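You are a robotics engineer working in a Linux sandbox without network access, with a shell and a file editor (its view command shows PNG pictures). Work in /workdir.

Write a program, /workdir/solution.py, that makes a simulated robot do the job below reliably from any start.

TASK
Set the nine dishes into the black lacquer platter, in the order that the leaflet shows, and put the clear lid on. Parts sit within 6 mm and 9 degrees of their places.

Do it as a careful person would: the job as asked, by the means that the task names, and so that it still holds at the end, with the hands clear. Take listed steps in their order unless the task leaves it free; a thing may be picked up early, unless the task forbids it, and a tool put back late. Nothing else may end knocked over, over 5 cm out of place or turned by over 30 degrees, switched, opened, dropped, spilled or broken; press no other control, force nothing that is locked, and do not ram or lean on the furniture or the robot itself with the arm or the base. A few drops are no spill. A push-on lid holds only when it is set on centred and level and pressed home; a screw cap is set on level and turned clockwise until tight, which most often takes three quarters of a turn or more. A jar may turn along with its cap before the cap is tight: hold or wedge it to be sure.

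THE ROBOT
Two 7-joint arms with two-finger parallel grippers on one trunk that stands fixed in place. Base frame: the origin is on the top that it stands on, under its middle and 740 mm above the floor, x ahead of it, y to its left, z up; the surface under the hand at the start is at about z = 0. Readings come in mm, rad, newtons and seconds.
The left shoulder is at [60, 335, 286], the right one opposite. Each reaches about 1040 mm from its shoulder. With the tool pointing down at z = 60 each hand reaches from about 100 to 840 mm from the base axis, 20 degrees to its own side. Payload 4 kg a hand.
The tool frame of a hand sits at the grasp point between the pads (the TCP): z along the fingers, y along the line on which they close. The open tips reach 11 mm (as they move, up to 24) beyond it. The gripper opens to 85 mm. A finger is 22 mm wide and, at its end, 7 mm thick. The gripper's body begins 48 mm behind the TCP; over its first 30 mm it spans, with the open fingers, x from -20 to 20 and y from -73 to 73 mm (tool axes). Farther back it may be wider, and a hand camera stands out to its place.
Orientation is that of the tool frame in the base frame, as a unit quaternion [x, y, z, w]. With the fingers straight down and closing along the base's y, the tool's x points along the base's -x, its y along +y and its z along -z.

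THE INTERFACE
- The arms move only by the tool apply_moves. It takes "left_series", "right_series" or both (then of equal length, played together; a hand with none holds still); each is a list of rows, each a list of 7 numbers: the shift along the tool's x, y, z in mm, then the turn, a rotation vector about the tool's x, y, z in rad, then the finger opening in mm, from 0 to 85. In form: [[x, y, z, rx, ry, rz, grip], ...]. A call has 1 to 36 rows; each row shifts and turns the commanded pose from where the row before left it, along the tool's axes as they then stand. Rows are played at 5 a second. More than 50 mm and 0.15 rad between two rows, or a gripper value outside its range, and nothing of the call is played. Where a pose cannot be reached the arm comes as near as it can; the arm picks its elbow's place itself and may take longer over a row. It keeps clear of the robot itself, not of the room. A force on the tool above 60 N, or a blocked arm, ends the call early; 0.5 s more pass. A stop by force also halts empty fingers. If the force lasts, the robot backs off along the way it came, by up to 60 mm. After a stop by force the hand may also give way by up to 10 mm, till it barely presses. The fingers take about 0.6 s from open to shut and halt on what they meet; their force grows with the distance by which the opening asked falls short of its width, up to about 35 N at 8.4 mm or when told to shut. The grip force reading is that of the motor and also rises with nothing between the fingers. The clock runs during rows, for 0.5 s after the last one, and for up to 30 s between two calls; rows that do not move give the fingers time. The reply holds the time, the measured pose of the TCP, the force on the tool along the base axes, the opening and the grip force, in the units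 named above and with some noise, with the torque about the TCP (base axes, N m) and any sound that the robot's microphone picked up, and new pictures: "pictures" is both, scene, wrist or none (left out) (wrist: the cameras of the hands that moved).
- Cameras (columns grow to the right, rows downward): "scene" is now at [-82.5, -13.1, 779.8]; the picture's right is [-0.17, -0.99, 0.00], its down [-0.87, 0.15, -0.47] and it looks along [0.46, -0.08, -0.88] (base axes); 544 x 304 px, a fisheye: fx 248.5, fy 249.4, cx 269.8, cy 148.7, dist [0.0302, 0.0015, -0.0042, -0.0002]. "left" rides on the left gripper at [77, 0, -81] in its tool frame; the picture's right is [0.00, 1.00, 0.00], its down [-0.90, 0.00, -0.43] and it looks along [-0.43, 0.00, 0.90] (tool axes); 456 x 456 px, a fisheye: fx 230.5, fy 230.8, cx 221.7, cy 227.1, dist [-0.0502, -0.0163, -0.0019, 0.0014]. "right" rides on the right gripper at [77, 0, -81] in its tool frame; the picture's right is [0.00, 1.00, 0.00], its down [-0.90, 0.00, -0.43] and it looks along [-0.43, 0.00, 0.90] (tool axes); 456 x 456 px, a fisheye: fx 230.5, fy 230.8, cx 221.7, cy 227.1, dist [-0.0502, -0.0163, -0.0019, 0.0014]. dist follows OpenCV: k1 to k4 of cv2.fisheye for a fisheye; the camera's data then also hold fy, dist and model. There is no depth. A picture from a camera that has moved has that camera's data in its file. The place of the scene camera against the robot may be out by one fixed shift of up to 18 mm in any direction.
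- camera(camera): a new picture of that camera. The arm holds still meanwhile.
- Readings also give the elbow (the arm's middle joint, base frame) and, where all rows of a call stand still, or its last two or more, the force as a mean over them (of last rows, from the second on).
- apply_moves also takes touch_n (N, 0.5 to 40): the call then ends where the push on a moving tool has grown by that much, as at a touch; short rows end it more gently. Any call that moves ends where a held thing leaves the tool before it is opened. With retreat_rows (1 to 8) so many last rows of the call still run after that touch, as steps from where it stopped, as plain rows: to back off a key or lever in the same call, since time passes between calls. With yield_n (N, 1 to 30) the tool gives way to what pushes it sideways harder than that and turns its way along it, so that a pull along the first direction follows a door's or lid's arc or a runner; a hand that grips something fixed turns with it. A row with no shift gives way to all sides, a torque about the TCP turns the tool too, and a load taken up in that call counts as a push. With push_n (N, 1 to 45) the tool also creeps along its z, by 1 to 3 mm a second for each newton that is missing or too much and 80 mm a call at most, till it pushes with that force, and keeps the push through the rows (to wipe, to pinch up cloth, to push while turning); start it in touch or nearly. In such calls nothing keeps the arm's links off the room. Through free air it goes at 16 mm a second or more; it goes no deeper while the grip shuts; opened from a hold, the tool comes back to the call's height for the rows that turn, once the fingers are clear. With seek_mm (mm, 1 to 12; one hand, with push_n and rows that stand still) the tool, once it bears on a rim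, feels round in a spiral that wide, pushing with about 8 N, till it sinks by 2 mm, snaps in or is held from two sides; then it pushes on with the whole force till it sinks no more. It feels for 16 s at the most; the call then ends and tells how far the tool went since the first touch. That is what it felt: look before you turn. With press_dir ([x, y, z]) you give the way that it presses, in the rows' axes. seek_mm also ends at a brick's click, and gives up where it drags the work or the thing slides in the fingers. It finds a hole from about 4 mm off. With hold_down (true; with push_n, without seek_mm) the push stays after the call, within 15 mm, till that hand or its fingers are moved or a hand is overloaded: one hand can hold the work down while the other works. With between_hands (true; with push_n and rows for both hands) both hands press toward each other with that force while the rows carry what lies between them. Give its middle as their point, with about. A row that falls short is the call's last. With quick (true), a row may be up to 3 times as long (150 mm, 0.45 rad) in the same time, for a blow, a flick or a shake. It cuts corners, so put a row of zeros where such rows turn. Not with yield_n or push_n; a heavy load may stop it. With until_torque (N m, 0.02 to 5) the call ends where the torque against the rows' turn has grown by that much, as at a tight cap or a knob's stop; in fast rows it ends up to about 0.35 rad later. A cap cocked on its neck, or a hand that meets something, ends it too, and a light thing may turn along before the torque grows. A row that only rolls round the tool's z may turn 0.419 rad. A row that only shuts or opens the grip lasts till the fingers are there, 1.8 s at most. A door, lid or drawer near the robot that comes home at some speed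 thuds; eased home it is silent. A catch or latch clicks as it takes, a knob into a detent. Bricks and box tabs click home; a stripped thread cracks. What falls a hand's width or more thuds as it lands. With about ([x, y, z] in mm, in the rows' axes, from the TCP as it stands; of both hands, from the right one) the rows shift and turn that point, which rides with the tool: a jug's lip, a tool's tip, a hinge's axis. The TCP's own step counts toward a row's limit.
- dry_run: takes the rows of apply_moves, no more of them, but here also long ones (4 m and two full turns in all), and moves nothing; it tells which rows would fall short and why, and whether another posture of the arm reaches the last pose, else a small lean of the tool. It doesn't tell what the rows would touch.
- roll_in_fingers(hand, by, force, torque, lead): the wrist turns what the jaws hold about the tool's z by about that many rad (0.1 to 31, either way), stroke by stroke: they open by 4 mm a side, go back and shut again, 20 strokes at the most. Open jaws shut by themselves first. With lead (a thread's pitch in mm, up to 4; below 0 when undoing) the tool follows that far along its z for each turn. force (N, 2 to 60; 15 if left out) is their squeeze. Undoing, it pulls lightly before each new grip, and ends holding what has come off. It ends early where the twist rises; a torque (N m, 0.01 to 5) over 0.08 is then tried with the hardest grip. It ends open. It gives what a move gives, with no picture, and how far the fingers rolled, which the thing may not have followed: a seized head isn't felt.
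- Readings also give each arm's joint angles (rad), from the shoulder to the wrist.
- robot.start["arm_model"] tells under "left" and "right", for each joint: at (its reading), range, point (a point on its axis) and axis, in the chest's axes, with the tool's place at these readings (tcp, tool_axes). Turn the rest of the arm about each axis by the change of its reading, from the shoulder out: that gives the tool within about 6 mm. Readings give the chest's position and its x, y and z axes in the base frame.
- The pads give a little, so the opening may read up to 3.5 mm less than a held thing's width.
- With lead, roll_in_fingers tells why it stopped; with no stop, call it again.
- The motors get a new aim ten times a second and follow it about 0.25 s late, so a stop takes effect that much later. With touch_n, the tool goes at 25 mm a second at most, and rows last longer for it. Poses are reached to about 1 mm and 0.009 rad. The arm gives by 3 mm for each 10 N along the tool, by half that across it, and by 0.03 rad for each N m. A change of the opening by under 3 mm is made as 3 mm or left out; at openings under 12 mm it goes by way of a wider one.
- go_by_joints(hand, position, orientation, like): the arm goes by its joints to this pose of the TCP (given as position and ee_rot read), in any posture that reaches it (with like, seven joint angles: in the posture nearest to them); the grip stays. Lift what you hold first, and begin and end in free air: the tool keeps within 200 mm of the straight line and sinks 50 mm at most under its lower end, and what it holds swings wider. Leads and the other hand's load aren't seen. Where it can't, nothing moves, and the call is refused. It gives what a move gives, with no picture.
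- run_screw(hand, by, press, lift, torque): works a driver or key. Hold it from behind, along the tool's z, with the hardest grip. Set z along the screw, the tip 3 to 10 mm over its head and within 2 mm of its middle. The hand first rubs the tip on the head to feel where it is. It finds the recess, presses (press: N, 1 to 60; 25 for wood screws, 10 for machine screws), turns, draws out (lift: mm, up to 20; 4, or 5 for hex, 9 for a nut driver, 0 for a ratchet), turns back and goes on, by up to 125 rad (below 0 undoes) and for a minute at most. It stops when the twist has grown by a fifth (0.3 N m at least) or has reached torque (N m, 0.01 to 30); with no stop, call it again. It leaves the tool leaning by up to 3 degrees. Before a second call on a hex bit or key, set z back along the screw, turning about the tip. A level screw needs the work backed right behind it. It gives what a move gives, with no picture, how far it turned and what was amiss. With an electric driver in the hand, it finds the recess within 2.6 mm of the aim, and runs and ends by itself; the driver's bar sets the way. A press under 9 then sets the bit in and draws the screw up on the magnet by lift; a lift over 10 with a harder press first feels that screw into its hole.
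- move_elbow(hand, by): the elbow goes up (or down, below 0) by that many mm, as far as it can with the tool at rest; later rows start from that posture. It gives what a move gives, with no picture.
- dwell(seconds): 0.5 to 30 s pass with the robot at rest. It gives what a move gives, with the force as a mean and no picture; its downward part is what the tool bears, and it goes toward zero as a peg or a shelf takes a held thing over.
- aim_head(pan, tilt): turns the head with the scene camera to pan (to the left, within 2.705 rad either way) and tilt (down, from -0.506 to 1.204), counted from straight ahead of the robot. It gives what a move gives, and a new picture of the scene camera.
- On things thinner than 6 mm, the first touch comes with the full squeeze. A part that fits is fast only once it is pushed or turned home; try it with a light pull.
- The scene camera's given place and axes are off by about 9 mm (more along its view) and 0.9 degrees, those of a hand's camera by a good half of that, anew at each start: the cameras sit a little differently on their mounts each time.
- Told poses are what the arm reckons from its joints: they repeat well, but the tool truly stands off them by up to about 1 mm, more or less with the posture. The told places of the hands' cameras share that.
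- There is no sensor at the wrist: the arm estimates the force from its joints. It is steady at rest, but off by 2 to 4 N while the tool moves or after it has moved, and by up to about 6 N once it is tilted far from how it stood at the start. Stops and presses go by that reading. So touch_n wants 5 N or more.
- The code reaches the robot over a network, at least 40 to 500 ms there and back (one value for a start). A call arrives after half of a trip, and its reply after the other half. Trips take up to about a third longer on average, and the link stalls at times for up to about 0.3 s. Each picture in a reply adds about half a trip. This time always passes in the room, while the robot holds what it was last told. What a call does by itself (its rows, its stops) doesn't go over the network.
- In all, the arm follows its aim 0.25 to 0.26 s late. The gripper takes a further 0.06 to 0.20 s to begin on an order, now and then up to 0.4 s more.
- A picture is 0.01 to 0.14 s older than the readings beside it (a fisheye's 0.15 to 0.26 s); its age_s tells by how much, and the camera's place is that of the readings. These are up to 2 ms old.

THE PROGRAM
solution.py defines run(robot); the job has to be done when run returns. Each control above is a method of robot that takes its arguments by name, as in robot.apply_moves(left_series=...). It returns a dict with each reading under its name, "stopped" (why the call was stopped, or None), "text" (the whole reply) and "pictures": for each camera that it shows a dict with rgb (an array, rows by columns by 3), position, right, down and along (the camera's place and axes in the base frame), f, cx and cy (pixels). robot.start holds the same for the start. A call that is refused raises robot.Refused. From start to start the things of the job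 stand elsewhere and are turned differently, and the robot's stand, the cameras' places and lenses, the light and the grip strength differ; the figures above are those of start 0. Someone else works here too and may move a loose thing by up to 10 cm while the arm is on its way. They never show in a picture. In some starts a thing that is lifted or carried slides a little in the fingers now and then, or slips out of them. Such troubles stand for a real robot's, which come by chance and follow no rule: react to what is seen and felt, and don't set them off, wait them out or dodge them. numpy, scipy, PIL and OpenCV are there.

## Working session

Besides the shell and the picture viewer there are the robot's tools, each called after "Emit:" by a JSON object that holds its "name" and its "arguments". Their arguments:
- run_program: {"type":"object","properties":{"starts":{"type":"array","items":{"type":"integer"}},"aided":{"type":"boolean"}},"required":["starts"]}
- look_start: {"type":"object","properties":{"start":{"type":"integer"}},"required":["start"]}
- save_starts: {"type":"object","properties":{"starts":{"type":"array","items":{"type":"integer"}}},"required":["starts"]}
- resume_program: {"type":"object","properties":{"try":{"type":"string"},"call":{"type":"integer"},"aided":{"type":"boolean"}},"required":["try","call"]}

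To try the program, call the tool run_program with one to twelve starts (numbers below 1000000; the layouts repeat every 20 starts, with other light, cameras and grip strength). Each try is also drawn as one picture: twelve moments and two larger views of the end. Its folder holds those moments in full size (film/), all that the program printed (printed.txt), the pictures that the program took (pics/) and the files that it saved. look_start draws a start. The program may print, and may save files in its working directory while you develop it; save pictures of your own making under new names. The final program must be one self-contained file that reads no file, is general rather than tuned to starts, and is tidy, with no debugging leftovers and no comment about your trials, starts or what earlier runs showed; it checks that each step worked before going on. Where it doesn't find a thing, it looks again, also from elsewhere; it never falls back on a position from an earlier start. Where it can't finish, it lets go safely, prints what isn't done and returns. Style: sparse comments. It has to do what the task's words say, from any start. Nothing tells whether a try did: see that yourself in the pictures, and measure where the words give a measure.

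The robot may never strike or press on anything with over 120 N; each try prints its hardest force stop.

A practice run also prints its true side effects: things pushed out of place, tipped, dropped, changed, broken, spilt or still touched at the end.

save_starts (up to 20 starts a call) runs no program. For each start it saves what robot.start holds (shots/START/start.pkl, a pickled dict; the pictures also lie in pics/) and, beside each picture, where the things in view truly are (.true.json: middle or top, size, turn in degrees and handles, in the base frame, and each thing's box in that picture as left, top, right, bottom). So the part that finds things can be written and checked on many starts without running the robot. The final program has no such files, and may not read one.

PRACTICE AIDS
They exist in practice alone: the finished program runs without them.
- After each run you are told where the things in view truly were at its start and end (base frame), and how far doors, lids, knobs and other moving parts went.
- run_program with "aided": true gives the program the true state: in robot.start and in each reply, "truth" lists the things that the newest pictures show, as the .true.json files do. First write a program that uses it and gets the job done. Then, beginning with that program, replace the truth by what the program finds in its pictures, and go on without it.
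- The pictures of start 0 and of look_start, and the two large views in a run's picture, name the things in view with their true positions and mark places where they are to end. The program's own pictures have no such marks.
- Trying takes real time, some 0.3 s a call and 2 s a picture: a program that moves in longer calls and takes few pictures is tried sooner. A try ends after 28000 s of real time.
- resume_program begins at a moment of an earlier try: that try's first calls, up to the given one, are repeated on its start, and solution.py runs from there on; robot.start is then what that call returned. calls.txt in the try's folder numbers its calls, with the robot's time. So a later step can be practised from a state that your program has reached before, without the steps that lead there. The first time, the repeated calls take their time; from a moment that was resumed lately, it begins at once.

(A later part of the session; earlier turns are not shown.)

```bash
cd /workdir && ls && wc -l src/*.py && cat src/d_job.py
```

```text
__pycache__
ba.py
bdrop.sh
build.sh
c1.py
c2.py
c3.py
colours.pkl
colours2.pkl
dev_collect.py
dev_drop.py
dev_hook.py
dv.py
ed.py
final.py
m1.py
m2.py
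m3.py
m4.py
meas.py
pics
probe1.py
probe2.py
probe3.py
reach.py
runs
sheet.py
shots
solution.py
src
start0
t1.py
t10.py
t11.py
t12.py
t13.py
t14.py
t15.py
t16.py
t2.py
t3.py
t4.py
t5.py
t6.py
t7.py
t8.py
t9.py
util.py
v
v1.npy
z1.py
z2.py
   93 src/a_base.py
  123 src/b2_fallen.py
  441 src/b_vision.py
  116 src/c_arm.py
  673 src/d_job.py
 1446 total

# ---------------------------------------------------------------- the job

# A way to hold a body: width across the pads, opening to go over it, places for the pads, ways to face, cost.
Hold = namedtuple("Hold", "width opening spots facings cost")
ALL_ROUND = tuple(np.arange(8) * EIGHTH)
HOLDS = {WEDGE: [Hold(56, 66, ((0, 0, 27), (0, -2, 27), (0, 2, 27)), (PI / 2, -PI / 2), 0),
                 Hold(70, 84, ((26, 0, 23),), (0, PI), 8)],
         CUP: [Hold(58, 68, ((0, 0, 43),), ALL_ROUND, 0)],
         LID: [Hold(26, 44, ((0, 0, 58),), ALL_ROUND, 0)]}
LEANS = (0, 0.12, -0.12, 0.25, -0.25, 0.4, -0.4)
STEEP_LEANS = (0.52, -0.52, 0.62, -0.62, 0.74, 0.85)
SLOT_RADIUS = 58.5
TOPPLED = 0.4
NUDGED = 100.0
DETOURS = (0, 130)
Plan = namedtuple("Plan", "cost arm hold grasp target")


def symmetries(body):
    return [flat(0, 0, 0, k * EIGHTH) for k in range(1 if body is WEDGE else 8)]


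def look_alikes(body, frame):
    """Poses that may be mistaken for one another: a wedge is nearly a triangle, and the cup nearly round."""
    turns = {WEDGE: (0, 112.5, -112.5), CUP: (0, 22.5)}.get(body, (0,))
    return [frame @ flat(4.6, 0, 0, np.radians(turn)) @ flat(-4.6, 0, 0) for turn in turns]


def grasps(body, direct):
    """Holds, each with near-alike poses of the tool on the body and a cost; few of them suit the platter."""
    for hold in HOLDS[body][:1] if direct else HOLDS[body]:
        pads = pose(UP * (6 - fingertip(hold.width)))
        for lean in LEANS if direct else LEANS + STEEP_LEANS:
            for facing in hold.facings:
                alike = [tool_down(spot, facing, lean) @ pads for spot in hold.spots]
                yield hold, alike, hold.cost + 14 * abs(lean) + 2 * (lean < 0)


def toppled_grasps(body):
    """Holds across two parallel faces of a dish, from all round their edge."""
    middle = UP * body.high / 2
    pairs = [(normal, UP, 2 * body.reach[0]) for normal in body.normals[:1 if body is WEDGE else 4]]
    for across, first, width in [(UP, heading(0), body.high), *pairs]:
        hold = Hold(width, width + 12, (), (), 0)
        room = body.limits - body.faces @ (middle - width / 2 * across)
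        for angle, way in product(np.arange(24) * PI / 12, (across, -across)):
            out = apply(pose(turn=angle * across), first)
            edge = min(gap / rate for gap, rate in zip(room, body.faces @ out) if rate > 0.01)
            grasp = pose(middle + out * (edge - 14 + fingertip(width)))
            grasp[:3, :3] = np.transpose([np.cross(out, way), way, -out])
            yield hold, [grasp], 0


def ways_to_right(body, frame):
    """Poses on the table, with costs, from which a toppled dish falls on its bottom, or if upside down on its side."""
    downs = [(-UP, 0)] + [(np.sin(0.62) * normal - np.cos(0.62) * UP, 3) for normal in body.normals]
    if tilt_of(frame) > 1.9:
        downs += [(np.sin(1.27) * heading(angle) + np.cos(1.27) * UP, 8) for angle in (PI / 2, -PI / 2)]
    for (down, cost), yaw in product(downs, ALL_ROUND):
        turned = flat(0, 0, 0, yaw) @ resting(down) @ pose(-UP * body.high / 2)
        yield shifted(turned, -UP * underside(body, turned)), cost


class Job:
    def __init__(self, robot):
        self.robot = robot
        self.arms = [Arm(robot, "left"), Arm(robot, "right")]
        self.active = None
        self.things, self.lost, self.done, self.leaflet = {}, {}, [], []
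        self.overview, self.close_views, self.failed = [], [], []
        self.on_table = [arm.shoulder[:2] for arm in self.arms]
        self.surveys = 0
        self.shaken = False
        self.random = np.random.default_rng(0)
        self.carried = self.held = self.hold = None

    # ------------------------------------------------------------ what stands where

    def obstacles(self, but=None, opaque=False):
        things = {name: frame for name, frame in self.things.items() if name not in (but, self.carried)}
        bodies = [(BODIES[name], frame) for name, frame in things.items() if not (opaque and name == "lid")]
        return bodies + ([(KNOB, things["lid"])] if "lid" in things else []) + self.leaflet + ROBOT

    def place_of(self, name):
        if name in ("lid", "pancake"):
            return self.things["platter"] @ flat(0, 0, LEDGE if name == "lid" else FLOOR)
        turn = flat(0, 0, 0, -EIGHTH * list(FOODS).index(name))
        return self.things["platter"] @ turn @ flat(SLOT_RADIUS, 0, FLOOR)

    def in_place(self, name, ease=1.0):
        off = inv(self.place_of(name)) @ self.things[name]
        turn = wrap(yaw_of(off), 2 * PI if BODIES[name] is WEDGE else EIGHTH)
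        return max(np.hypot(*off[:2, 3]) / 4, abs(off[2, 3]) / 3.5, abs(turn) / 0.1, tilt_of(off) / 0.08) < ease

    def toppled(self, name):
        return name in FOODS and tilt_of(self.things[name]) > TOPPLED

    def missing(self):
        return [name for name in (*FOODS, "lid") if name not in self.done]

    def move_platter(self, frame):
        """Notes a new pose of the platter, and so of all that it holds."""
        change = frame @ inv(self.things["platter"])
        for name in ["platter", *self.done]:
            self.things[name] = change @ self.things[name]

    def adopt_platter(self, frame, views):
        """Takes that of the eight alike poses which suits the dishes already set, else the one facing ahead."""
        def misfit(option):
            change = option @ inv(self.things["platter"])
            return sum(min(unlike(food_colour(view, WEDGE, change @ self.things[name]), name) for view in views)
                       for name in self.done if BODIES[name] is WEDGE) + 0.1 * abs(yaw_of(option))

        level = flat(*frame[:2, 3], 0, yaw_of(frame))
        self.things.setdefault("platter", level)
        self.move_platter(min((level @ turn for turn in symmetries(PLATTER)), key=misfit))

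    # ------------------------------------------------------------ getting about

    def use(self, arm):
        if self.active not in (None, arm):
            self.park(self.active)
        self.active = arm

    def park(self, arm):
        self.travel(arm, arm.from_polar([330, 1.15 * arm.sign, 300, 0, 0, 0]))

    def passes(self, points):
        """Whether the points are above all things near them, even if these have been pushed about."""
        lowest = points[:, 2].min()
        low = points[points[:, 2] < lowest + 30] * (1, 1, 0)
        for body, frame in self.obstacles():
            if body in (*BODIES.values(), KNOB):
                top = apply(frame, vertices(body))[:, 2].max()
                if lowest < top + (10 if self.carried else 20) and clearance(low + UP * top, [(body, frame)]) < NUDGED:
                    return False
        return clearance(points, self.leaflet) > 12 and clearance(points, ROBOT) > 3

    def routes(self, arm, goal):
        """Routes to a pose: the lowest clear ones first, high ones as a last resort."""
        skin = hand_skin(arm.grip)[::5]
        if self.carried:
            skin = np.vstack([skin, apply(self.held, BODIES[self.carried].skin(20))])
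        for ahead in DETOURS:
            for height in range(60, 280, 12):
                route = arm.route(goal, height, ahead)
                if all(self.passes(apply(tool, skin)) for tool in route[:-1]):
                    yield route
                    break
        for ahead in DETOURS:
            yield arm.route(goal, 280, ahead)

    def travel(self, arm, goal):
        route = next(filter(arm.can_follow, self.routes(arm, goal)), None)
        if route is None:
            raise OutOfReach(f"the {arm.side} hand has no way there")
        through = arm.follow(route, rest=2)
        self.feel_hold(arm)
        if not through:
            raise Trouble(f"the {arm.side} hand did not get through ({arm.reply['stopped'] or 'out of reach'})")

    def look(self, arm, tool):
        self.use(arm)
        self.travel(arm, tool)
        return arm.picture()

    def look_at(self, arm, point, height, aside, away_from=()):
        """A picture of a point from `height` above it, with the camera `aside` off the vertical."""
        options = []
        now = arm.polar(arm.aim)[3]
        bearing = np.arctan2(*(point - arm.shoulder)[1::-1])
        for twist in np.linspace(-2.4, 2.4, 13):
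            facing = bearing + twist
            tool = arm.within_reach(tool_down(point + (aside - 77) * heading(facing) + UP * (height - 81), facing))
            eye = apply(tool, (77, 0, -81))
            cost = np.linalg.norm(eye - point - aside * heading(facing) - UP * height) + 6 * abs(twist - now)
            cost += sum(max(0.0, 1.4 * aside - np.linalg.norm((eye - view.eye)[:2])) for view in away_from)
            if any(body.hides(apply(inv(frame), eye), apply(inv(frame), point), 15) for body, frame in ROBOT):
                cost += 200
            room = clearance(apply(tool, hand_skin(85)), self.leaflet + ROBOT)
            if abs(arm.polar(tool)[3]) < 2.7 and room > 15:
                options.append((cost + max(0.0, 50 - room), tool))
        for _, tool in sorted(options, key=lambda option: option[0]):
            with suppress(OutOfReach):
                return self.look(arm, tool)
        raise Trouble("there is no place to look from")

    def arm_for(self, frame):
        """The arm that works best over a place."""
        def ease(arm):
            across = np.linalg.norm(frame[:2, 3] - arm.shoulder[:2] * (1, -1))
            slack = arm.slack(tool_down((*frame[:2, 3], 60), 0))
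            return min(slack, 3 * (across - 220), 40) + 25 * (arm is self.active)
        return max(self.arms, key=ease)

    # ------------------------------------------------------------ looking

    def take_overview(self):
        """Pictures of the whole table, from other places each time."""
        radius, height, twist, turn = [(330, 280, 1.6, 0), (300, 240, 2.2, 0.2), (340, 230, 1.1, -0.15)][self.surveys % 3]
        self.surveys += 1
        self.overview = []
        for arm in sorted(self.arms, key=lambda arm: arm is not self.active):
            for bearing, facing in ((-1.0, -1), (-0.25, -1), (0.05, 1), (0.85, 1)):
                polar = [radius, arm.sign * (bearing + turn), height, arm.sign * facing * twist, 0, 0]
                try:
                    self.overview.append(self.look(arm, arm.from_polar(polar)))
                except Trouble as trouble:
                    print("A view is left out:", trouble)
        sightings = [(sighting, view) for view in self.overview for sighting in find_platter(view)]
        if not sightings:
            raise Trouble("the platter is not to be seen")
        (_, _, frame), view = min(sightings, key=lambda s: distance(s[0][2], s[1].frame) - 500 * s[0][0])
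        self.adopt_platter(frame, [view])
        self.leaflet = self.leaflet or find_leaflet(self.overview, frame)

    def read_overview(self):
        """Tells the dishes apart by their colours, each food once, and finds the lid."""
        sightings = [(*sighting, view) for view in self.overview for sighting in find_dishes(view)]
        dishes = distinct(sightings, 40)
        costs = np.full((len(FOODS), len(dishes)), 20.0)
        for j, (_, kind, frame, _) in enumerate(dishes):
            same = [s for s in sightings if distance(s[2], frame) < 25 and BODIES[s[1]] is BODIES[kind]]
            colours = [food_colour(view, BODIES[kind], at) for _, _, at, view in same]
            sure = min(1.0, sum(s[0] - 0.45 for s in same))
            for i, name in enumerate(FOODS):
                if BODIES[name] is BODIES[kind] and sure > 0.17:
                    costs[i, j] = min(20.0, min(unlike(colour, name) for colour in colours) - 4 * sure)
        for i, j in zip(*linear_sum_assignment(costs)):
            if costs[i, j] < 2.5 and list(FOODS)[i] not in self.done:
                self.things[list(FOODS)[i]] = dishes[j][2]
        lids = [s for view in self.overview for s in find_lid(view)
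                if distance(s[2], self.things["platter"]) > 150 or len(self.done) == len(FOODS)]
        if lids:
            def backing(lid):
                return lid[0] + sum(s[0] - 0.5 for s in lids if distance(s[2], lid[2]) < 30)
            self.things["lid"] = max(lids, key=backing)[2]

    def calibrate(self, arm):
        """Finds how the arm's camera sits on its mount, from views of the platter."""
        centre = self.things["platter"][:3, 3]
        bearing = np.arctan2(*(centre - arm.shoulder)[1::-1])
        views = [self.look(arm, arm.within_reach(tool_down(centre + UP * z - back * heading(bearing + twist),
                                                           bearing + twist)))
                 for twist, z, back in ((-1.6, 190, 40), (-1.6, 105, -30), (0, 100, 50), (1.6, 105, -30), (1.6, 190, 60))]
        frame, _ = fit(PLATTER, self.things["platter"], views, LEVEL, (30, 24, 16, 12, 8, 5, 3, 2, 2), arm=arm)
        if min(fit(PLATTER, frame, [view], FIXED, (2,))[1] for view in views) < 0.6:
            arm.mount = np.eye(4)
            raise Trouble(f"the {arm.side} camera's views of the platter disagree")
        self.move_platter(frame)

    def prepare(self):
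        for arm in self.arms:
            self.park(arm)
        waiting = self.arms[::-1]
        for _ in range(5):
            try:
                self.take_overview()
                while waiting:
                    self.calibrate(waiting[0])
                    waiting.pop(0)
                self.read_overview()
                if all(name in self.things for name in BODIES):
                    return
            except Trouble as trouble:
                print("Looking again:", trouble)
        if waiting:
            raise Trouble("the cameras could not be checked against the platter")

    def measure(self, name, views, guesses, least):
        """The best fit of a thing to the views from some rough poses, or None."""
        body, others = BODIES[name], self.obstacles(name, opaque=True)
        others = [other for other in others if other[0] is not body or min(distance(other[1], g) for g in guesses) > 30]
        fits = [fit(body, guess, views, STANDING, (10, 7, 5, 3, 2, 2), others) for guess in guesses]
        if len(views) > 1:
            fits = [fit_tilt(body, frame, views, others) for frame, _ in fits]
        frame, support = max(fits, key=lambda f: f[1])
        if support < least:
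            return None
        if body is LID:
            return frame if max(knob_contrast(view, frame) for view in views) > 8 else None
< truncated lines 342-429 >
...+ 0.2 * twist + 8 / (room + 2)
                + 5 * failures)

    def plans(self, name, direct):
        """Ways to take a thing and leave it in its place, or else at a spot on the way; the best first."""
        body = BODIES[name]
        targets = [(self.place_of(name) @ turn, 0) for turn in symmetries(body)] if direct else self.resting_places(name)
        ways = toppled_grasps(body) if self.toppled(name) and not direct else grasps(body, direct)
        plans = []
        for arm, (hold, alike, cost) in product(self.arms, ways):
            best = Plan(np.inf, arm, hold, None, None)
            for grasp in alike:
                taking = cost + self.strain(arm, self.things[name] @ grasp, hold, name) + 2 * (arm is not self.active)
                for target, extra in targets:
                    if taking + extra < best.cost:
                        total = taking + extra + self.strain(arm, target @ grasp, hold, name)
                        best = Plan(total, arm, hold, grasp, target) if total < best.cost else best
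            plans.append(best)
        return sorted((plan for plan in plans if plan.cost < np.inf), key=lambda plan: plan.cost)

    def free_spots(self, name):
        """Clear places on the table, among the things on it, from which an upright hand can go on."""
        body, goal = BODIES[name], self.place_of(name)
        takers = [arm for arm in self.arms if arm.slack(tool_down(apply(goal, UP * 60), 0)) > -30]
        radius = np.linalg.norm(body.corners(0), axis=1).max()
        disc = np.vstack([octagon(share * radius, 0).corners(0) for share in (0.3, 0.7, 1.1)])
        table = cv2.convexHull(np.float32(self.on_table))
        spots = []
        for x in range(140, 520, 20):
            for y in range(-600, 601, 20):
                spot = flat(x, y, 0)
                room = clearance(apply(spot, octagon(radius, 0).corners(10)), self.obstacles(name))
                if (room < 15 or cv2.pointPolygonTest(table, (x, y), False) < 0
                        or not any(arm.slack(tool_down((x, y, 60), 0)) > 25 for arm in takers)):
                    continue
                patches = [view.colours(apply(spot, disc[None])) for view in self.overview]
                rough = min([np.ptp(np.log(rgb[..., 1] + 10)) for rgb, seen in patches if seen.all()] + [1.0])
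                way = distance(spot, self.things[name]) + 0.5 * distance(spot, goal)
                spots.append((10 * max(0, rough - 0.12) + 0.06 * max(0, 60 - room) + 0.004 * way, name, spot))
        return [(spot, -cost) for cost, _, spot in distinct([(-cost, name, spot) for cost, _, spot in spots], 50)]

    def resting_places(self, name):
        """Poses on free spots, turned much as the thing is to end, each with a cost."""
        if self.toppled(name):
            return [(spot @ turned, cost + extra) for spot, cost in self.free_spots(name)[:4]
                    for turned, extra in ways_to_right(BODIES[name], self.things[name])]
        yaw = yaw_of(self.place_of(name))
        return [(spot @ flat(0, 0, 0, yaw + turn), cost + abs(turn))
                for spot, cost in self.free_spots(name)[:10] for turn in (0, 1, -1)]

    def choose(self, name):
        """A plan that the arm can carry out: to the thing's place, or else to a spot on the way."""
        for direct in (False, True) if self.shaken or self.toppled(name) else (True, False):
            for plan in self.plans(name, direct)[:30]:
                if direct and plan.cost > 22:
                    break
                arm, taking, leaving = plan.arm, self.things[name] @ plan.grasp, plan.target @ plan.grasp
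                self.use(arm)
                if any(arm.can_follow(arm.route(taking, 120, ahead) + arm.route(leaving, 120, ahead, taking))
                       for ahead in DETOURS):
                    return plan, direct
        raise Trouble(f"no hand can take the {name}")

    # ------------------------------------------------------------ handling

    def slipped(self, arm):
        return self.carried is not None and arm.width < self.hold.width - 8

    def feel_hold(self, arm):
        if self.slipped(arm):
            raise Trouble(f"the {self.carried} slipped out")

    def creep(self, arm, path, speed=5.0, force=9):
        """Moves until something is felt; tells whether the way was free."""
        free = arm.follow(path, speed, touch_n=force)
        self.feel_hold(arm)
        return free

    def pick(self, name, plan):
        arm, body, hold = plan.arm, BODIES[name], plan.hold
        arm.grip = float(hold.opening)
        frame = self.things[name]
        back = -(frame @ plan.grasp)[:3, 2] if self.toppled(name) else frame[:3, 2]
        view = self.look(arm, shifted(frame @ plan.grasp, 36 * back))
        if self.close_views:
            others = self.obstacles(name, opaque=True)
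            frame, _ = fit_tilt(body, frame, [*self.close_views, view], others)
            frame, support = fit(body, frame, [view], SETTLED, (5, 3, 2, 2), others)
            if support < 0.5:
                raise Trouble(f"the {name} has moved")
            self.things[name] = frame
        if not self.creep(arm, [shifted(frame @ plan.grasp, 28 * back), frame @ plan.grasp]):
            arm.follow([shifted(arm.aim, 36 * back)])
            raise Trouble(f"the fingers met something beside the {name}")
        arm.set_grip(hold.width - 10)
        if not hold.width - 5 < arm.width < hold.width + 2.5:
            self.let_go(arm, min(85, hold.opening + 6), back)
            raise Trouble(f"the fingers missed the {name}")
        self.carried, self.held, self.hold = name, inv(plan.grasp), hold
        arm.follow([shifted(arm.aim, 14 * unit(back + UP))], 7)
        self.feel_hold(arm)

    def let_go(self, arm, opening, up=UP):
        if self.carried:
            self.things[self.carried] = arm.now @ self.held
        self.carried = None
        arm.set_grip(opening)
        arm.follow([arm.within_reach(shifted(arm.aim, 40 * up))], 14)

    def check_hold(self, view):
        """Measures how the carried thing sits in the fingers."""
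        body = BODIES[self.carried]
        fingers, view.blockers = view.blockers, view.blockers if body is LID else view.blockers[:1]
        guesses = [self.held @ pose((0, 0, -sunk)) for sunk in (0, 5)]
        frame, support = max((fit(body, view.tool @ guess, [view], IN_HAND, (14, 10, 6, 4, 3, 2))
                              for guess in guesses), key=lambda f: f[1])
        view.blockers = fingers
        if support < 0.4:
            raise Trouble(f"the {self.carried} sits badly in the fingers")
        self.held = inv(view.tool) @ frame
        if body is not LID:
            view.blockers.append((body, frame))

    def bring(self, frame):
        """The tool pose that has the carried thing at `frame`."""
        return frame @ inv(self.held)

    def hover(self, arm, name, turn, offset):
        """Holds the thing over its place until a picture shows both to be lined up."""
        for _ in range(4):
            before = self.place_of(name) @ turn
            view = self.look(arm, arm.within_reach(self.bring(before @ pose(offset))))
            self.check_hold(view)
            if not self.check_platter(view):
                self.find_platter_again(arm)
            elif distance(before, self.place_of(name)) < 8:
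                tool = self.bring(self.place_of(name) @ turn)
                if self.room(tool, self.hold, name) < -2 or not arm.can_follow([tool]):
                    raise Trouble(f"the {name} can't be set in as it is held")
                return
        raise Trouble("the platter could not be made out")

    def height_over(self, arm, target):
        return (inv(target) @ arm.now @ self.held)[2, 3]

    def set_wedge(self, arm, name):
        """Down a little outside its place, in between its neighbours, and out to the platter's wall."""
        side = -1.5 if len(self.done) < 7 else 0.0
        self.hover(arm, name, np.eye(4), (4, side, 46))
        target = self.place_of(name)

        def via(*stops):
            return [self.bring(target @ pose(stop)) for stop in stops]

        rim = LIP - FLOOR + 3
        arm.follow(via((4, side, 40)), 15)
        if not self.creep(arm, via((4, side, rim)), 3):
            raise Trouble(f"the {name} met a neighbour")
        for inward in (1.2, 2.2, 3.2):
            self.creep(arm, via((-inward, 0, rim)), 2)
            if self.creep(arm, via((-inward, 0, 3)), 2) or self.height_over(arm, target) < 5:
                break
            arm.follow(via((-inward, 0, rim)), 5)
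        else:
            raise Trouble(f"the {name} does not go in")
        self.creep(arm, via((0.8, 0, max(2.5, self.height_over(arm, target) + 1))), 1)
        self.creep(arm, via((0.5, 0, -5)), 1, 6)
        self.let_go(arm, 64)

    def set_centred(self, arm, name, turn):
        """Lowers the pancake dish or the lid, trying a little to each side where it catches."""
        high = 46 if name == "pancake" else 50
        self.hover(arm, name, turn, (0, 0, high))
        target = self.place_of(name) @ turn
        start = 38 if name == "pancake" else 11
        arm.follow([self.bring(target @ pose(UP * (high - 4)))], 15)
        for shift in [0 * UP] + [size * heading(k * PI / 2 + size) for size in (1.7, 3) for k in range(4)]:
            self.creep(arm, [self.bring(target @ pose(shift + UP * start))], 3)
            self.creep(arm, [self.bring(target @ pose(shift + UP * 3))], 2)
            if self.height_over(arm, target) < 4:
                self.creep(arm, [self.bring(target @ pose(shift - UP * 6))], 1, 6)
            if self.height_over(arm, target) < 2.5:
                break
            arm.follow([shifted(arm.aim, UP * 5)], 5)
        else:
            raise Trouble(f"the {name} does not go in")
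        if name == "lid":
            arm.follow([], rest=8, push_n=20, press_dir=list(-arm.now[2, :3]))
        self.let_go(arm, self.hold.opening)

    def set_down(self, arm, spot):
        """Leaves the carried thing on the table or a board."""
        view = self.look(arm, arm.within_reach(self.bring(shifted(spot, UP * 70))))
        if self.held[2, 2] < -0.6:
            with suppress(Trouble):
                self.check_hold(view)
        if not self.creep(arm, [self.bring(shifted(spot, UP * z)) for z in (65, 16)]):
            raise Trouble("the spot is taken")
        self.creep(arm, [self.bring(shifted(spot, UP * -8))], 1.5, 6)
        self.let_go(arm, self.hold.opening, -arm.now[:3, 2] if tilt_of(spot) > TOPPLED else UP)

    def empty_hand(self):
        """After a trouble: sets down what is still held, or notes where it was lost."""
        arm, name = self.active, self.carried
        tried = []
        while self.carried:
            if self.slipped(arm):
                lost = arm.now @ self.held
                self.let_go(arm, self.hold.opening)
                self.things[name] = flat(*lost[:2, 3], 4, yaw_of(lost))
                self.shaken |= distance(lost, self.things["platter"]) < 250
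                return
            self.things[name] = arm.now @ self.held
            spots = [(self.strain(arm, self.bring(spot), self.hold, name) + cost, spot)
                     for spot, cost in self.resting_places(name)
                     if all(distance(spot, other) > 40 for other in tried)]
            cost, spot = min(spots, key=lambda s: s[0], default=(np.inf, None))
            if cost == np.inf or len(tried) > 3:
                self.creep(arm, [shifted(arm.aim, -UP * (underside(BODIES[name], self.things[name]) + 8))], 3, 7)
                self.let_go(arm, self.hold.opening)
                return
            tried.append(spot)
            try:
                self.set_down(arm, spot)
            except Trouble as trouble:
                print("Trying another spot:", trouble)

    def seen_in_place(self, name, view, ease=1.0):
        frame = self.measure(name, [view], [self.place_of(name)], 0.6)
        if frame is not None:
            self.things[name] = frame
        return frame is not None and self.in_place(name, ease)

    def confirm(self, arm, name):
        view = self.look_at(arm, apply(self.things[name], UP * BODIES[name].high), 190, 30)
        self.check_platter(view)
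        return self.seen_in_place(name, view)

    def recheck(self):
        """Looks over the dishes that were set; those no longer in their places are to be done again."""
        arm = self.arm_for(self.things["platter"])
        for _ in range(3):
            view = self.look_at(arm, apply(self.things["platter"], UP * 40), 220, 20)
            if self.check_platter(view):
                break
            self.find_platter_again(arm)
        else:
            raise Trouble("the platter could not be made out")
        for name in list(self.done):
            if not self.seen_in_place(name, view, 1.35):
                self.done.remove(name)
        self.shaken = False

    def attempt(self, name):
        """Takes a thing to its place, or a step toward that; tells whether it is there."""
        self.locate(name)
        there = self.in_place(name)
        if self.shaken and (there or distance(self.things[name], self.things["platter"]) > 140):
            self.recheck()
        if there or name != self.missing()[0]:
            return there
        plan, direct = self.choose(name)
        turn = inv(self.place_of(name)) @ plan.target
        self.failed.append((plan.arm, self.things[name] @ plan.grasp))
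        self.pick(name, plan)
        if not direct:
            self.set_down(plan.arm, plan.target)
            return False
        if BODIES[name] is WEDGE:
            self.set_wedge(plan.arm, name)
        else:
            self.set_centred(plan.arm, name, turn)
        return self.confirm(plan.arm, name)

    def work(self):
        self.prepare()
        self.on_table += list(apply(self.things["platter"], PLATTER.corners(0))[:, :2])
        self.on_table += [frame[:2, 3] + (-40, y) for _, frame in self.leaflet for y in (-200, 200)]
        attempts = Counter()
        while self.missing():
            name = self.missing()[0]
            attempts[name] += 1
            if attempts[name] > 15:
                raise Trouble(f"the {name} could not be set in its place")
            try:
                if self.attempt(name):
                    self.done.append(name)
                    if self.missing() == ["lid"] and attempts["lid"] == 0 and name == "pancake":
                        self.recheck()
            except Trouble as trouble:
                print("Trying again:", trouble)
                self.empty_hand()


def run(robot):
    job = Job(robot)
    try:
        job.work()
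    except (Trouble, robot.Refused) as trouble:
        print("Stopped:", trouble)
    print("Not done: " + ", ".join(job.missing()) if job.missing() else "The platter is filled and its lid is on.")
    with suppress(Trouble, robot.Refused):
        job.empty_hand()
        job.park(job.active)
```

```bash
cd /workdir && cat src/a_base.py src/c_arm.py && cat dev_drop.py bdrop.sh build.sh
```

```text
"""Fills the nine dish platter as its leaflet shows and puts the lid on.

Lengths are in mm, angles in rad, poses are 4 x 4 matrices in the base frame.
"""
from collections import Counter, namedtuple
from contextlib import suppress
from functools import lru_cache
from itertools import product

import cv2
import numpy as np
from scipy.ndimage import gaussian_filter1d, maximum_filter
from scipy.optimize import linear_sum_assignment
from scipy.spatial.transform import Rotation

PI = np.pi
EIGHTH = PI / 4
UP = np.array([0.0, 0.0, 1.0])


class Trouble(Exception):
    """A step did not work."""


class OutOfReach(Trouble):
    """A move was not begun, since the arm could not have finished it."""


# ---------------------------------------------------------------- poses

def unit(v):
    return v / (np.linalg.norm(v, axis=-1, keepdims=True) + 1e-12)


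def wrap(angle, period=2 * PI):
    return (angle + period / 2) % period - period / 2


def pose(at=(0, 0, 0), turn=(0, 0, 0)):
    out = np.eye(4)
    out[:3, :3] = Rotation.from_rotvec(turn).as_matrix()
    out[:3, 3] = at
    return out


def flat(x, y, z, yaw=0.0):
    return pose((x, y, z), (0, 0, yaw))


def resting(down):
    """The turn that makes a direction point straight down."""
    return pose(turn=Rotation.align_vectors([-UP], [down])[0].as_rotvec())


def inv(frame):
    return np.linalg.inv(frame)


def apply(frame, points):
    return np.asarray(points, float) @ frame[:3, :3].T + frame[:3, 3]


def shifted(frame, by):
    return pose(by) @ frame


def turn_of(frame):
    return Rotation.from_matrix(frame[:3, :3]).as_rotvec()


def yaw_of(frame):
    return np.arctan2(frame[1, 0] - frame[0, 1], frame[0, 0] + frame[1, 1])


def tilt_of(frame):
    return np.arccos(np.clip(frame[2, 2], -1, 1))


def apart(a, b):
    """Distance and angle between two poses."""
    return np.linalg.norm(a[:3, 3] - b[:3, 3]), np.linalg.norm(turn_of(inv(a) @ b))


def heading(angle):
    return np.array([np.cos(angle), np.sin(angle), 0.0])


FLIP = np.diag([1.0, -1.0, -1.0, 1.0])


def tool_down(at, facing, lean=0.0):
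    """The tool pointing down, its camera toward `facing`; `lean` tips the wrist away from there."""
    return flat(*at, facing) @ FLIP @ pose(turn=(0, lean, 0))


# ---------------------------------------------------------------- arms

WRIST = 309.5
NEAR, FAR = 252.0, 722.0
ROW_MM, ROW_RAD = 40.0, 0.14


class Arm:
    def __init__(self, robot, side):
        self.robot, self.side = robot, side
        self.sign = 1 if side == "left" else -1
        self.shoulder = np.array([60.0, 332.0 * self.sign, 286.0])
        self.grip = 85.0
        self.aim = None
        self.mount = np.eye(4)
        self.read(robot.start)

    def read(self, reply):
        self.reply = reply
        self.now = pose(reply[self.side + "_position"],
                        Rotation.from_quat(reply[self.side + "_ee_rot"]).as_rotvec())
        self.width = reply[self.side + "_grip_width"]
        self.joints = reply[self.side + "_joint angles"]
        self.through = not reply["stopped"] and "out of reach" not in reply["text"]
        slip = inv(self.now if self.aim is None else self.aim) @ self.now
        if self.aim is not None and self.through and np.linalg.norm(slip[:3, 3]) < 6:
            self.aim = self.aim @ pose(0.3 * slip[:3, 3], 0.3 * turn_of(slip))
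        else:
            self.aim = self.now

    def polar(self, tool):
        """Wrist radius and bearing from the shoulder, tool height, twist from the bearing, lean."""
        wrist = tool[:3, 3] - WRIST * tool[:3, 2] - self.shoulder
        bearing = np.arctan2(wrist[1], wrist[0])
        upright = tool @ FLIP
        facing = yaw_of(upright)
        lean = turn_of(flat(0, 0, 0, -facing) @ upright)
        return np.array([np.hypot(*wrist[:2]), bearing, tool[2, 3], wrap(facing - bearing), *lean[:2]])

    def from_polar(self, polar):
        radius, bearing, height, twist, *lean = polar
        tool = flat(0, 0, height, bearing + twist) @ pose(turn=(*lean, 0)) @ FLIP
        rise = height - WRIST * tool[2, 2] - self.shoulder[2]
        radius = np.clip(radius, np.sqrt(max(190 ** 2, NEAR ** 2 - rise ** 2)), np.sqrt(FAR ** 2 - rise ** 2))
        tool[:2, 3] = (self.shoulder + radius * heading(bearing) + WRIST * tool[:3, 2])[:2]
        return tool

    def slack(self, tool):
        """How far inside the arm's reach a pose lies."""
        wrist = tool[:3, 3] - WRIST * tool[:3, 2] - self.shoulder
        span = np.linalg.norm(wrist)
        return min(span - NEAR, FAR - span, np.hypot(*wrist[:2]) - 190)

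    def sweep(self, start, end, twist=None):
        """Poses along an arc about the shoulder that keeps the last joint off its stops."""
        a, b = self.polar(start), self.polar(end)
        if twist is not None and abs(a[3]) > 2.4:
            a[3] = twist + wrap(a[3] - twist)
        steps = 2 + int(max(abs(b - a) / (25, 0.06, 25, 0.12, 0.08, 0.08)))
        return [self.from_polar(a + (b - a) * t) for t in np.arange(1, steps) / steps] + [end]

    def rows(self, path, speed):
        rows, at = [], self.aim
        for goal in path:
            distance, angle = apart(at, goal)
            count = max(1, int(np.ceil(max(distance / speed, angle / ROW_RAD))))
            shift, turn = (goal - at)[:3, 3] / count, turn_of(inv(at) @ goal) / count
            for _ in range(count):
                step = at[:3, :3].T @ shift
                rows.append([*map(float, step), *map(float, turn), self.grip])
                at = at @ pose(step, turn)
        return rows

    def play(self, rows, **options):
        reply = self.robot.apply_moves(**{self.side + "_series": rows}, **options)
        for row in rows:
            self.aim = self.aim @ pose(row[:3], row[3:6])
        self.read(reply)
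        return self.through

    def follow(self, path, speed=ROW_MM, rest=0, **options):
        """Moves through poses; tells whether it got there."""
        rows = self.rows(path, speed) + [[0.0] * 6 + [self.grip]] * rest
        return all(self.play(rows[first:first + 36], **options) for first in range(0, len(rows), 36))

    def within_reach(self, tool):
        return self.from_polar(self.polar(tool))

    def route(self, goal, height, ahead, start=None):
        """Up to at least `height`, round the shoulder and down to the goal; `ahead` keeps it farther off the robot."""
        twist = -self.sign * self.joints[6] if start is None else None
        ends = [self.within_reach(shifted(end, UP * max(0.0, height - end[2, 3])))
                for end in (self.aim if start is None else start, goal)]
        if not ahead:
            return [ends[0], *self.sweep(*ends, twist), goal]
        wide = [self.within_reach(shifted(end, (ahead * (end[0, 3] < 250), 0, 0))) for end in ends]
        return [ends[0], wide[0], *self.sweep(*wide, twist), ends[1], goal]

    def can_follow(self, path):
        kept = np.unique(np.linspace(0, len(path) - 1, 36).round().astype(int))
        stops = [self.aim] + [path[i] for i in kept]
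        steps = [inv(a) @ b for a, b in zip(stops, stops[1:])]
        rows = [[*map(float, step[:3, 3]), *map(float, turn_of(step)), self.grip] for step in steps]
        try:
            return "fall short" not in self.robot.dry_run(**{self.side + "_series": rows})["text"]
        except self.robot.Refused:
            return False

    def set_grip(self, opening):
        self.grip = float(opening)
        self.follow([], rest=3)

    def picture(self):
        return View(self.robot.camera(camera=self.side)["pictures"][self.side], self)

# practice only: lets go of carried things in mid way
_DROP={'n':{}, 'rng':None}
_pl3=Arm.play
def _pl4(a,rows,**k):
    j=_S['job']
    if _DROP['rng'] is None: _DROP['rng']=np.random.default_rng(int(j.robot.start['pictures']['scene']['rgb'].sum())+DROP_SEED)
    rng=_DROP['rng']
    if j.carried and _S['tag'].startswith('hover') and not k and len(rows)>4 and j.carried not in _DROP['n'] and not j.slipped(a):
        _DROP['n'][j.carried]=1
        if rng.random()<DROP_P.get(j.carried,DROP_P['*']):
            t=a.aim;ts=[]
            for row in rows: t=t@pose(row[:3],row[3:6]);ts.append(t@j.held)
            R=110 if j.carried=='lid' else 25
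            over=[i for i,f in enumerate(ts[:-2]) if i>1 and any(distance(f,g)<R+(100 if n in('platter','lid') else 25) for n,g in j.things.items() if n!=j.carried)]
            if over:
                i=int(rng.choice(over));g=j.hold.width+14
                _pl3(a,rows[:i-1]+[r[:6]+[g] for r in rows[i-1:i+2]]+[[0.]*6+[g]]*2)
                _pl3(a,[[0,0,-10,0,0,0,g]]*3+[[0.]*6+[a.grip]]*3)
                a.through=False;_log('DROPPED',j.carried,_p(ts[i]),'rel platter',_p(inv(j.things['platter'])@ts[i]),a.width)
                return False
    return _pl3(a,rows,**k)
Arm.play=_pl4
_eh=Job.empty_hand
def _eh2(j):
    n=j.carried if j.slipped(j.active) else None
    _eh(j)
    if n:
        old=_S['tag'];_S['tag']='fallen '+n;a=j.active;p=apply(j.things[n],UP*40)
        try:
            a=j.arm_for(j.things[n]);vs=[j.look_at(a,p,240 if n=='lid' else 190,20)]
            for _ in range(3): vs.append(j.look_at(a,p,190,100,vs))
        except Trouble: pass
        _S['tag']=old;t=_S['truth'].get(n);_log('LANDED',n,t['centre'],t['yaw'],'tilt',t['tilt'],'moved',(np.array(t['centre'])-p)[:2])
        if DROP_VIEWS==2: j.things[n]=flat(*t['centre'][:2],t['centre'][2]-17);raise _Skip()
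if DROP_VIEWS: Job.empty_hand=_eh2
cd /workdir; sh build.sh; echo "DROP_SEED=${1:-0};DROP_P=${2:-{'*':0.5,'lid':1\}};DROP_VIEWS=${3:-1}" >> solution.py; cat dev_drop.py >> solution.py; python -m py_compile solution.py
cd /workdir; cat src/a_base.py src/b_vision.py src/b2_fallen.py src/c_arm.py src/d_job.py > final.py; if [ "$1" = final ]; then cp final.py solution.py; else cat final.py dev_hook.py > solution.py; fi; python -m py_compile solution.py
```

```bash
cd /workdir && sed -n 250,345p src/d_job.py; cat src/b2_fallen.py
```

```text
            raise Trouble(f"the {arm.side} camera's views of the platter disagree")
        self.move_platter(frame)

    def prepare(self):
        for arm in self.arms:
            self.park(arm)
        waiting = self.arms[::-1]
        for _ in range(5):
            try:
                self.take_overview()
                while waiting:
                    self.calibrate(waiting[0])
                    waiting.pop(0)
                self.read_overview()
                if all(name in self.things for name in BODIES):
                    return
            except Trouble as trouble:
                print("Looking again:", trouble)
        if waiting:
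            raise Trouble("the cameras could not be checked against the platter")

    def measure(self, name, views, guesses, least):
        """The best fit of a thing to the views from some rough poses, or None."""
        body, others = BODIES[name], self.obstacles(name, opaque=True)
        others = [other for other in others if other[0] is not body or min(distance(other[1], g) for g in guesses) > 30]
        fits = [fit(body, guess, views, STANDING, (10, 7, 5, 3, 2, 2), others) for guess in guesses]
        if len(views) > 1:
            fits = [fit_tilt(body, frame, views, others) for frame, _ in fits]
        frame, support = max(fits, key=lambda f: f[1])
        if support < least:
            return None
        if body is LID:
            return frame if max(knob_contrast(view, frame) for view in views) > 8 else None
        return frame if any(may_hold(view, frame, name) for view in views) else None

    def locate(self, name):
        """Measures a thing from two sides, and notes where its neighbours stand."""
        if name not in self.things:
            self.take_overview()
            self.read_overview()
        if name not in self.things and name not in self.lost:
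            raise Trouble(f"the {name} is not to be seen")
        body, rough = BODIES[name], self.things.setdefault(name, self.lost.get(name))
        arm = self.arm_for(rough)
        first = self.look_at(arm, apply(rough, UP * body.high), 240 if body is LID else 190, 20)
        sightings = find_dishes(first) + (find_lid(first) if name == "lid" else [])
        guesses = [rough] + [frame for _, kind, frame in sightings if kind == name]
        for quality, kind, frame in sightings:
            if quality > 0.75 and kind not in (name, *self.done):
                self.things[kind] = frame
        frame = self.measure(name, [first], [g for guess in guesses for g in look_alikes(body, guess)], 0.5)
        if frame is not None:
            self.things[name] = frame
            second = self.look_at(arm, apply(frame, UP * body.high), 170 if body is LID else 150, 85, [first])
            frame = self.measure(name, [first, second], look_alikes(body, frame), 0.6)
            self.close_views = [first, second]
        if frame is None:
            frame = self.search_round(arm, name)
        if frame is None:
            self.lost[name] = self.things.pop(name)
            raise Trouble(f"the {name} is not where it was")
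        self.things[name] = frame
        self.on_table.append(frame[:2, 3])

    def search_round(self, arm, name):
        """Looks from all sides for a thing that may have rolled off, toppled or landed on something."""
        body = BODIES[name]
        near = self.things[name][:3, 3] * (1, 1, 0) + UP * 35
        taken = [apply(frame, UP * BODIES[other].high / 2) for other, frame in self.things.items()
                 if other in FOODS and name not in (other, "lid")]
        for _ in range(2):
            views = []
            for aside in (40, 100, 100, 100):
                views.append(self.look_at(arm, near, 230 if body is LID else 190, aside, views))
            frame, rating = find_fallen(views, name, near, taken, self.random)
            found = rating > (0.39 if body is LID else 0.58)
            near, before = apply(frame, UP * body.high / 2), near
            if found and np.linalg.norm(near - before) < 80:
                break
        if not found:
            return None
        exact = self.measure(name, views, [frame], 0.6) if tilt_of(frame) < TOPPLED else None
        self.close_views = [] if exact is None else views
        if exact is not None or tilt_of(frame) > TOPPLED or body is LID:
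            return frame if exact is None else exact
        return frame if any(may_hold(view, frame, name) for view in views) else None

    def check_platter(self, view):
        """Measures the platter anew; tells whether it was found."""
        others = self.obstacles("platter", opaque=True)
        frame, support = fit(PLATTER, self.things["platter"], [view], LEVEL, (8, 5, 3, 2, 2), others)
        if support > 0.6:
            self.move_platter(frame)
        return support > 0.6

    def find_platter_again(self, arm):


# ---------------------------------------------------------------- things that have fallen

def vertices(body):
    return np.vstack([body.corners(body.low), body.corners(body.high)])


def line_maps(rgb):
    """How sharp an edge runs through each pixel in each of twelve directions, from 0 to 1."""
    x, y = np.meshgrid(*[np.arange(-8, 9.0)] * 2)
    maps = []
    for angle in np.arange(12) * PI / 12:
        along, across = x * np.cos(angle) + y * np.sin(angle), y * np.cos(angle) - x * np.sin(angle)
        kernel = across * np.exp(-across ** 2 / 2 - along ** 2 / 18)
        maps.append(np.linalg.norm(cv2.filter2D(np.log(rgb + 30), -1, kernel / abs(kernel).sum()), axis=-1))
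    maps = (maps - np.mean(maps, 0)).clip(min=0)
    return maps / (maps + 0.015)


def face_maps(view, name, body):
    """How well the colour at each pixel suits each face of a dish, the lid's glass or its knob."""
    rgb = cv2.GaussianBlur(view.rgb, (0, 0), 2)
    if name == "lid":
        pale = 2 - 3 * warmth(rgb) / np.median(warmth(rgb[:250][view.lit[:250]]))
        return np.array([pale if body is KNOB else np.ones_like(pale)] * len(body.faces)).clip(0, 1)
    bottom = (redness(rgb) - 1.4 * max(0, redness(np.array(FOODS[name])))) / 40
    return np.array([redness(rgb) / 40] * len(body.reach) + [1 - bottom, bottom]).clip(0, 1)


class Likeness:
    """Rates many poses of a body at once against one view, by its edges and the colours of its faces."""

    def __init__(self, view, name, body):
        self.view, self.body, self.corners = view, body, vertices(body)
        self.sharp, self.suits, self.lines = line_maps(view.rgb), face_maps(view, name, body), None
        count = len(body.reach)
        walls = [(k, (k + 1) % count) for k in range(count)]
        self.ends = np.vstack([[(a, b), (a + count, b + count), (b, b + count)] for a, b in walls])
        self.borders = np.vstack([[(a, count + 1), (a, count), (a, b)] for a, b in walls])
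        ring = np.arange(0, count, count // 4)
        faces = np.eye(2 * count)[np.array([(a, b, b + count, a + count) for a, b in walls] + [ring + count, ring])]
        self.spots = 0.55 * faces + 0.45 * faces.mean(1, keepdims=True)
        self.areas = np.linalg.norm(np.diff(faces @ self.corners, axis=1), axis=-1)[:, :2].prod(1)
        seen = view.lit.astype(np.uint8)
        for part, frame in view.blockers:
            cv2.fillConvexPoly(seen, cv2.convexHull(np.int32(view.project(apply(frame, part.skin())))), 0)
        self.seen = cv2.erode(seen, np.ones((7, 7), np.uint8), borderValue=0)

    def blur(self, pixels):
        disc = cv2.getStructuringElement(cv2.MORPH_ELLIPSE, (2 * int(pixels) + 1,) * 2)
        self.lines = np.array([cv2.GaussianBlur(cv2.dilate(m, disc) + m, (0, 0), 0.6 * pixels) / 2 for m in self.sharp])

    def tally(self, maps, which, pixels, weights):
        """The sums of a map's weighted values at pixels, and of the weights; unseen pixels count a little against."""
        columns, rows = np.moveaxis((pixels + 0.5).astype(np.int32).clip(0, len(self.seen) - 1), -1, 0)
        seen = self.seen[rows, columns]
        return [((maps[which[..., None], rows, columns] * seen).sum(-1) * weights).sum(-1),
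                ((0.1 + 0.9 * seen).sum(-1) * weights).sum(-1)]

    def rate(self, frames):
        turns, shifts = frames[:, :3, :3], frames[:, :3, 3]
        pixels = self.view.project(self.corners @ turns.swapaxes(1, 2) + shifts[:, None])
        eye = ((self.view.eye - shifts)[:, None] @ turns)[:, 0]
        facing = (eye @ self.body.faces.T - self.body.limits).clip(min=0) / np.linalg.norm(eye, axis=1)[:, None]
        starts = pixels[:, self.ends[:, 0]]
        runs = pixels[:, self.ends[:, 1]] - starts
        ways = np.round(np.arctan2(runs[..., 1], runs[..., 0]) * 12 / PI).astype(int) % 12
        along = starts[:, :, None] + runs[:, :, None] * np.linspace(0.15, 0.85, 4)[:, None]
        shown = (facing[:, self.borders].max(-1) > 0) | (self.body is LID)
        spots = np.einsum("fsc,ncx->nfsx", self.spots, pixels, optimize=True)
        return np.array(self.tally(self.lines, ways, along, np.linalg.norm(runs, axis=-1) * shown)
                        + self.tally(self.suits, np.arange(len(self.suits)), spots, facing * self.areas))


def poses(shifts, turns):
    frames = np.tile(np.eye(4), (len(shifts), 1, 1))
    frames[:, :3, :3], frames[:, :3, 3] = Rotation.from_rotvec(turns).as_matrix(), shifts
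    return frames


def underside(body, frames):
    """The height of the body's lowest corner."""
    return (frames[..., 2, :3] @ vertices(body).T).min(-1) + frames[..., 2, 3]


def scattered(body, near, count, random):
    """Random poses round a place, many of them resting on a face."""
    downs = body.faces[-1:] if body is LID else body.faces[[0, 1, -3, -2, -1, -1]]
    rests = np.array([resting(down) for down in downs])
    turns = random.normal(0, 0.25, (count, 3)) * (random.random((count, 1)) < 0.6)
    frames = (poses(near + random.normal(0, 75, (count, 3)), random.uniform(-PI, PI, (count, 1)) * UP)
              @ poses(0 * turns, turns) @ rests[random.integers(len(rests), size=count)] @ pose(-UP * body.high / 2))
    frames[:, 2, 3] += 5 - underside(body, frames) + random.uniform(0, 50, count) * (random.random(count) < 0.3)
    return frames


def find_fallen(views, name, near, taken, random):
    """The likeliest pose, however turned, of a thing near a place and off the `taken` ones; and its rating."""
    body = BODIES[name]
    parts = [[Likeness(view, name, part) for view in views] for part in ((LID, KNOB) if body is LID else (body,))]
    middle = pose(UP * body.high / 2)

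    def rate(frames):
        sums = [sum(likeness.rate(frames) for likeness in part) for part in parts]
        rating = np.mean([edges / length + 0.6 * (colour / area - 1) for edges, length, colour, area in sums], 0)
        middles = (frames @ middle)[:, :3, 3]
        rating -= sum(np.linalg.norm(middles - place, axis=1) < 30 for place in taken)
        return rating + 0.02 * (underside(body, frames) + 2).clip(max=0) - ((middles - near) ** 2).sum(1) / 800 ** 2

    frames = scattered(body, near, 300000, random)
    for pixels, kept in ((5, 1000), (4, 500), (3, 200), (2, 80), (1, 30), (0.6, 10)):
        for likeness in sum(parts, []):
            likeness.blur(pixels)
        ratings = np.concatenate([rate(frames[first:first + 3000]) for first in range(0, len(frames), 3000)])
        best = np.argsort(-ratings)[:kept]
        frames, ratings = frames[best], ratings[best]
        for _ in range(20 + 6000 // kept):
            steps = random.normal(0, pixels, (kept, 6)) * random.random((kept, 1))
            moved = frames @ middle @ poses(steps[:, :3], steps[:, 3:] / body.reach[0]) @ inv(middle)
            new = rate(moved)
            frames, ratings = np.where((new > ratings)[:, None, None], moved, frames), np.maximum(ratings, new)
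    return frames[ratings.argmax()], ratings.max()
```

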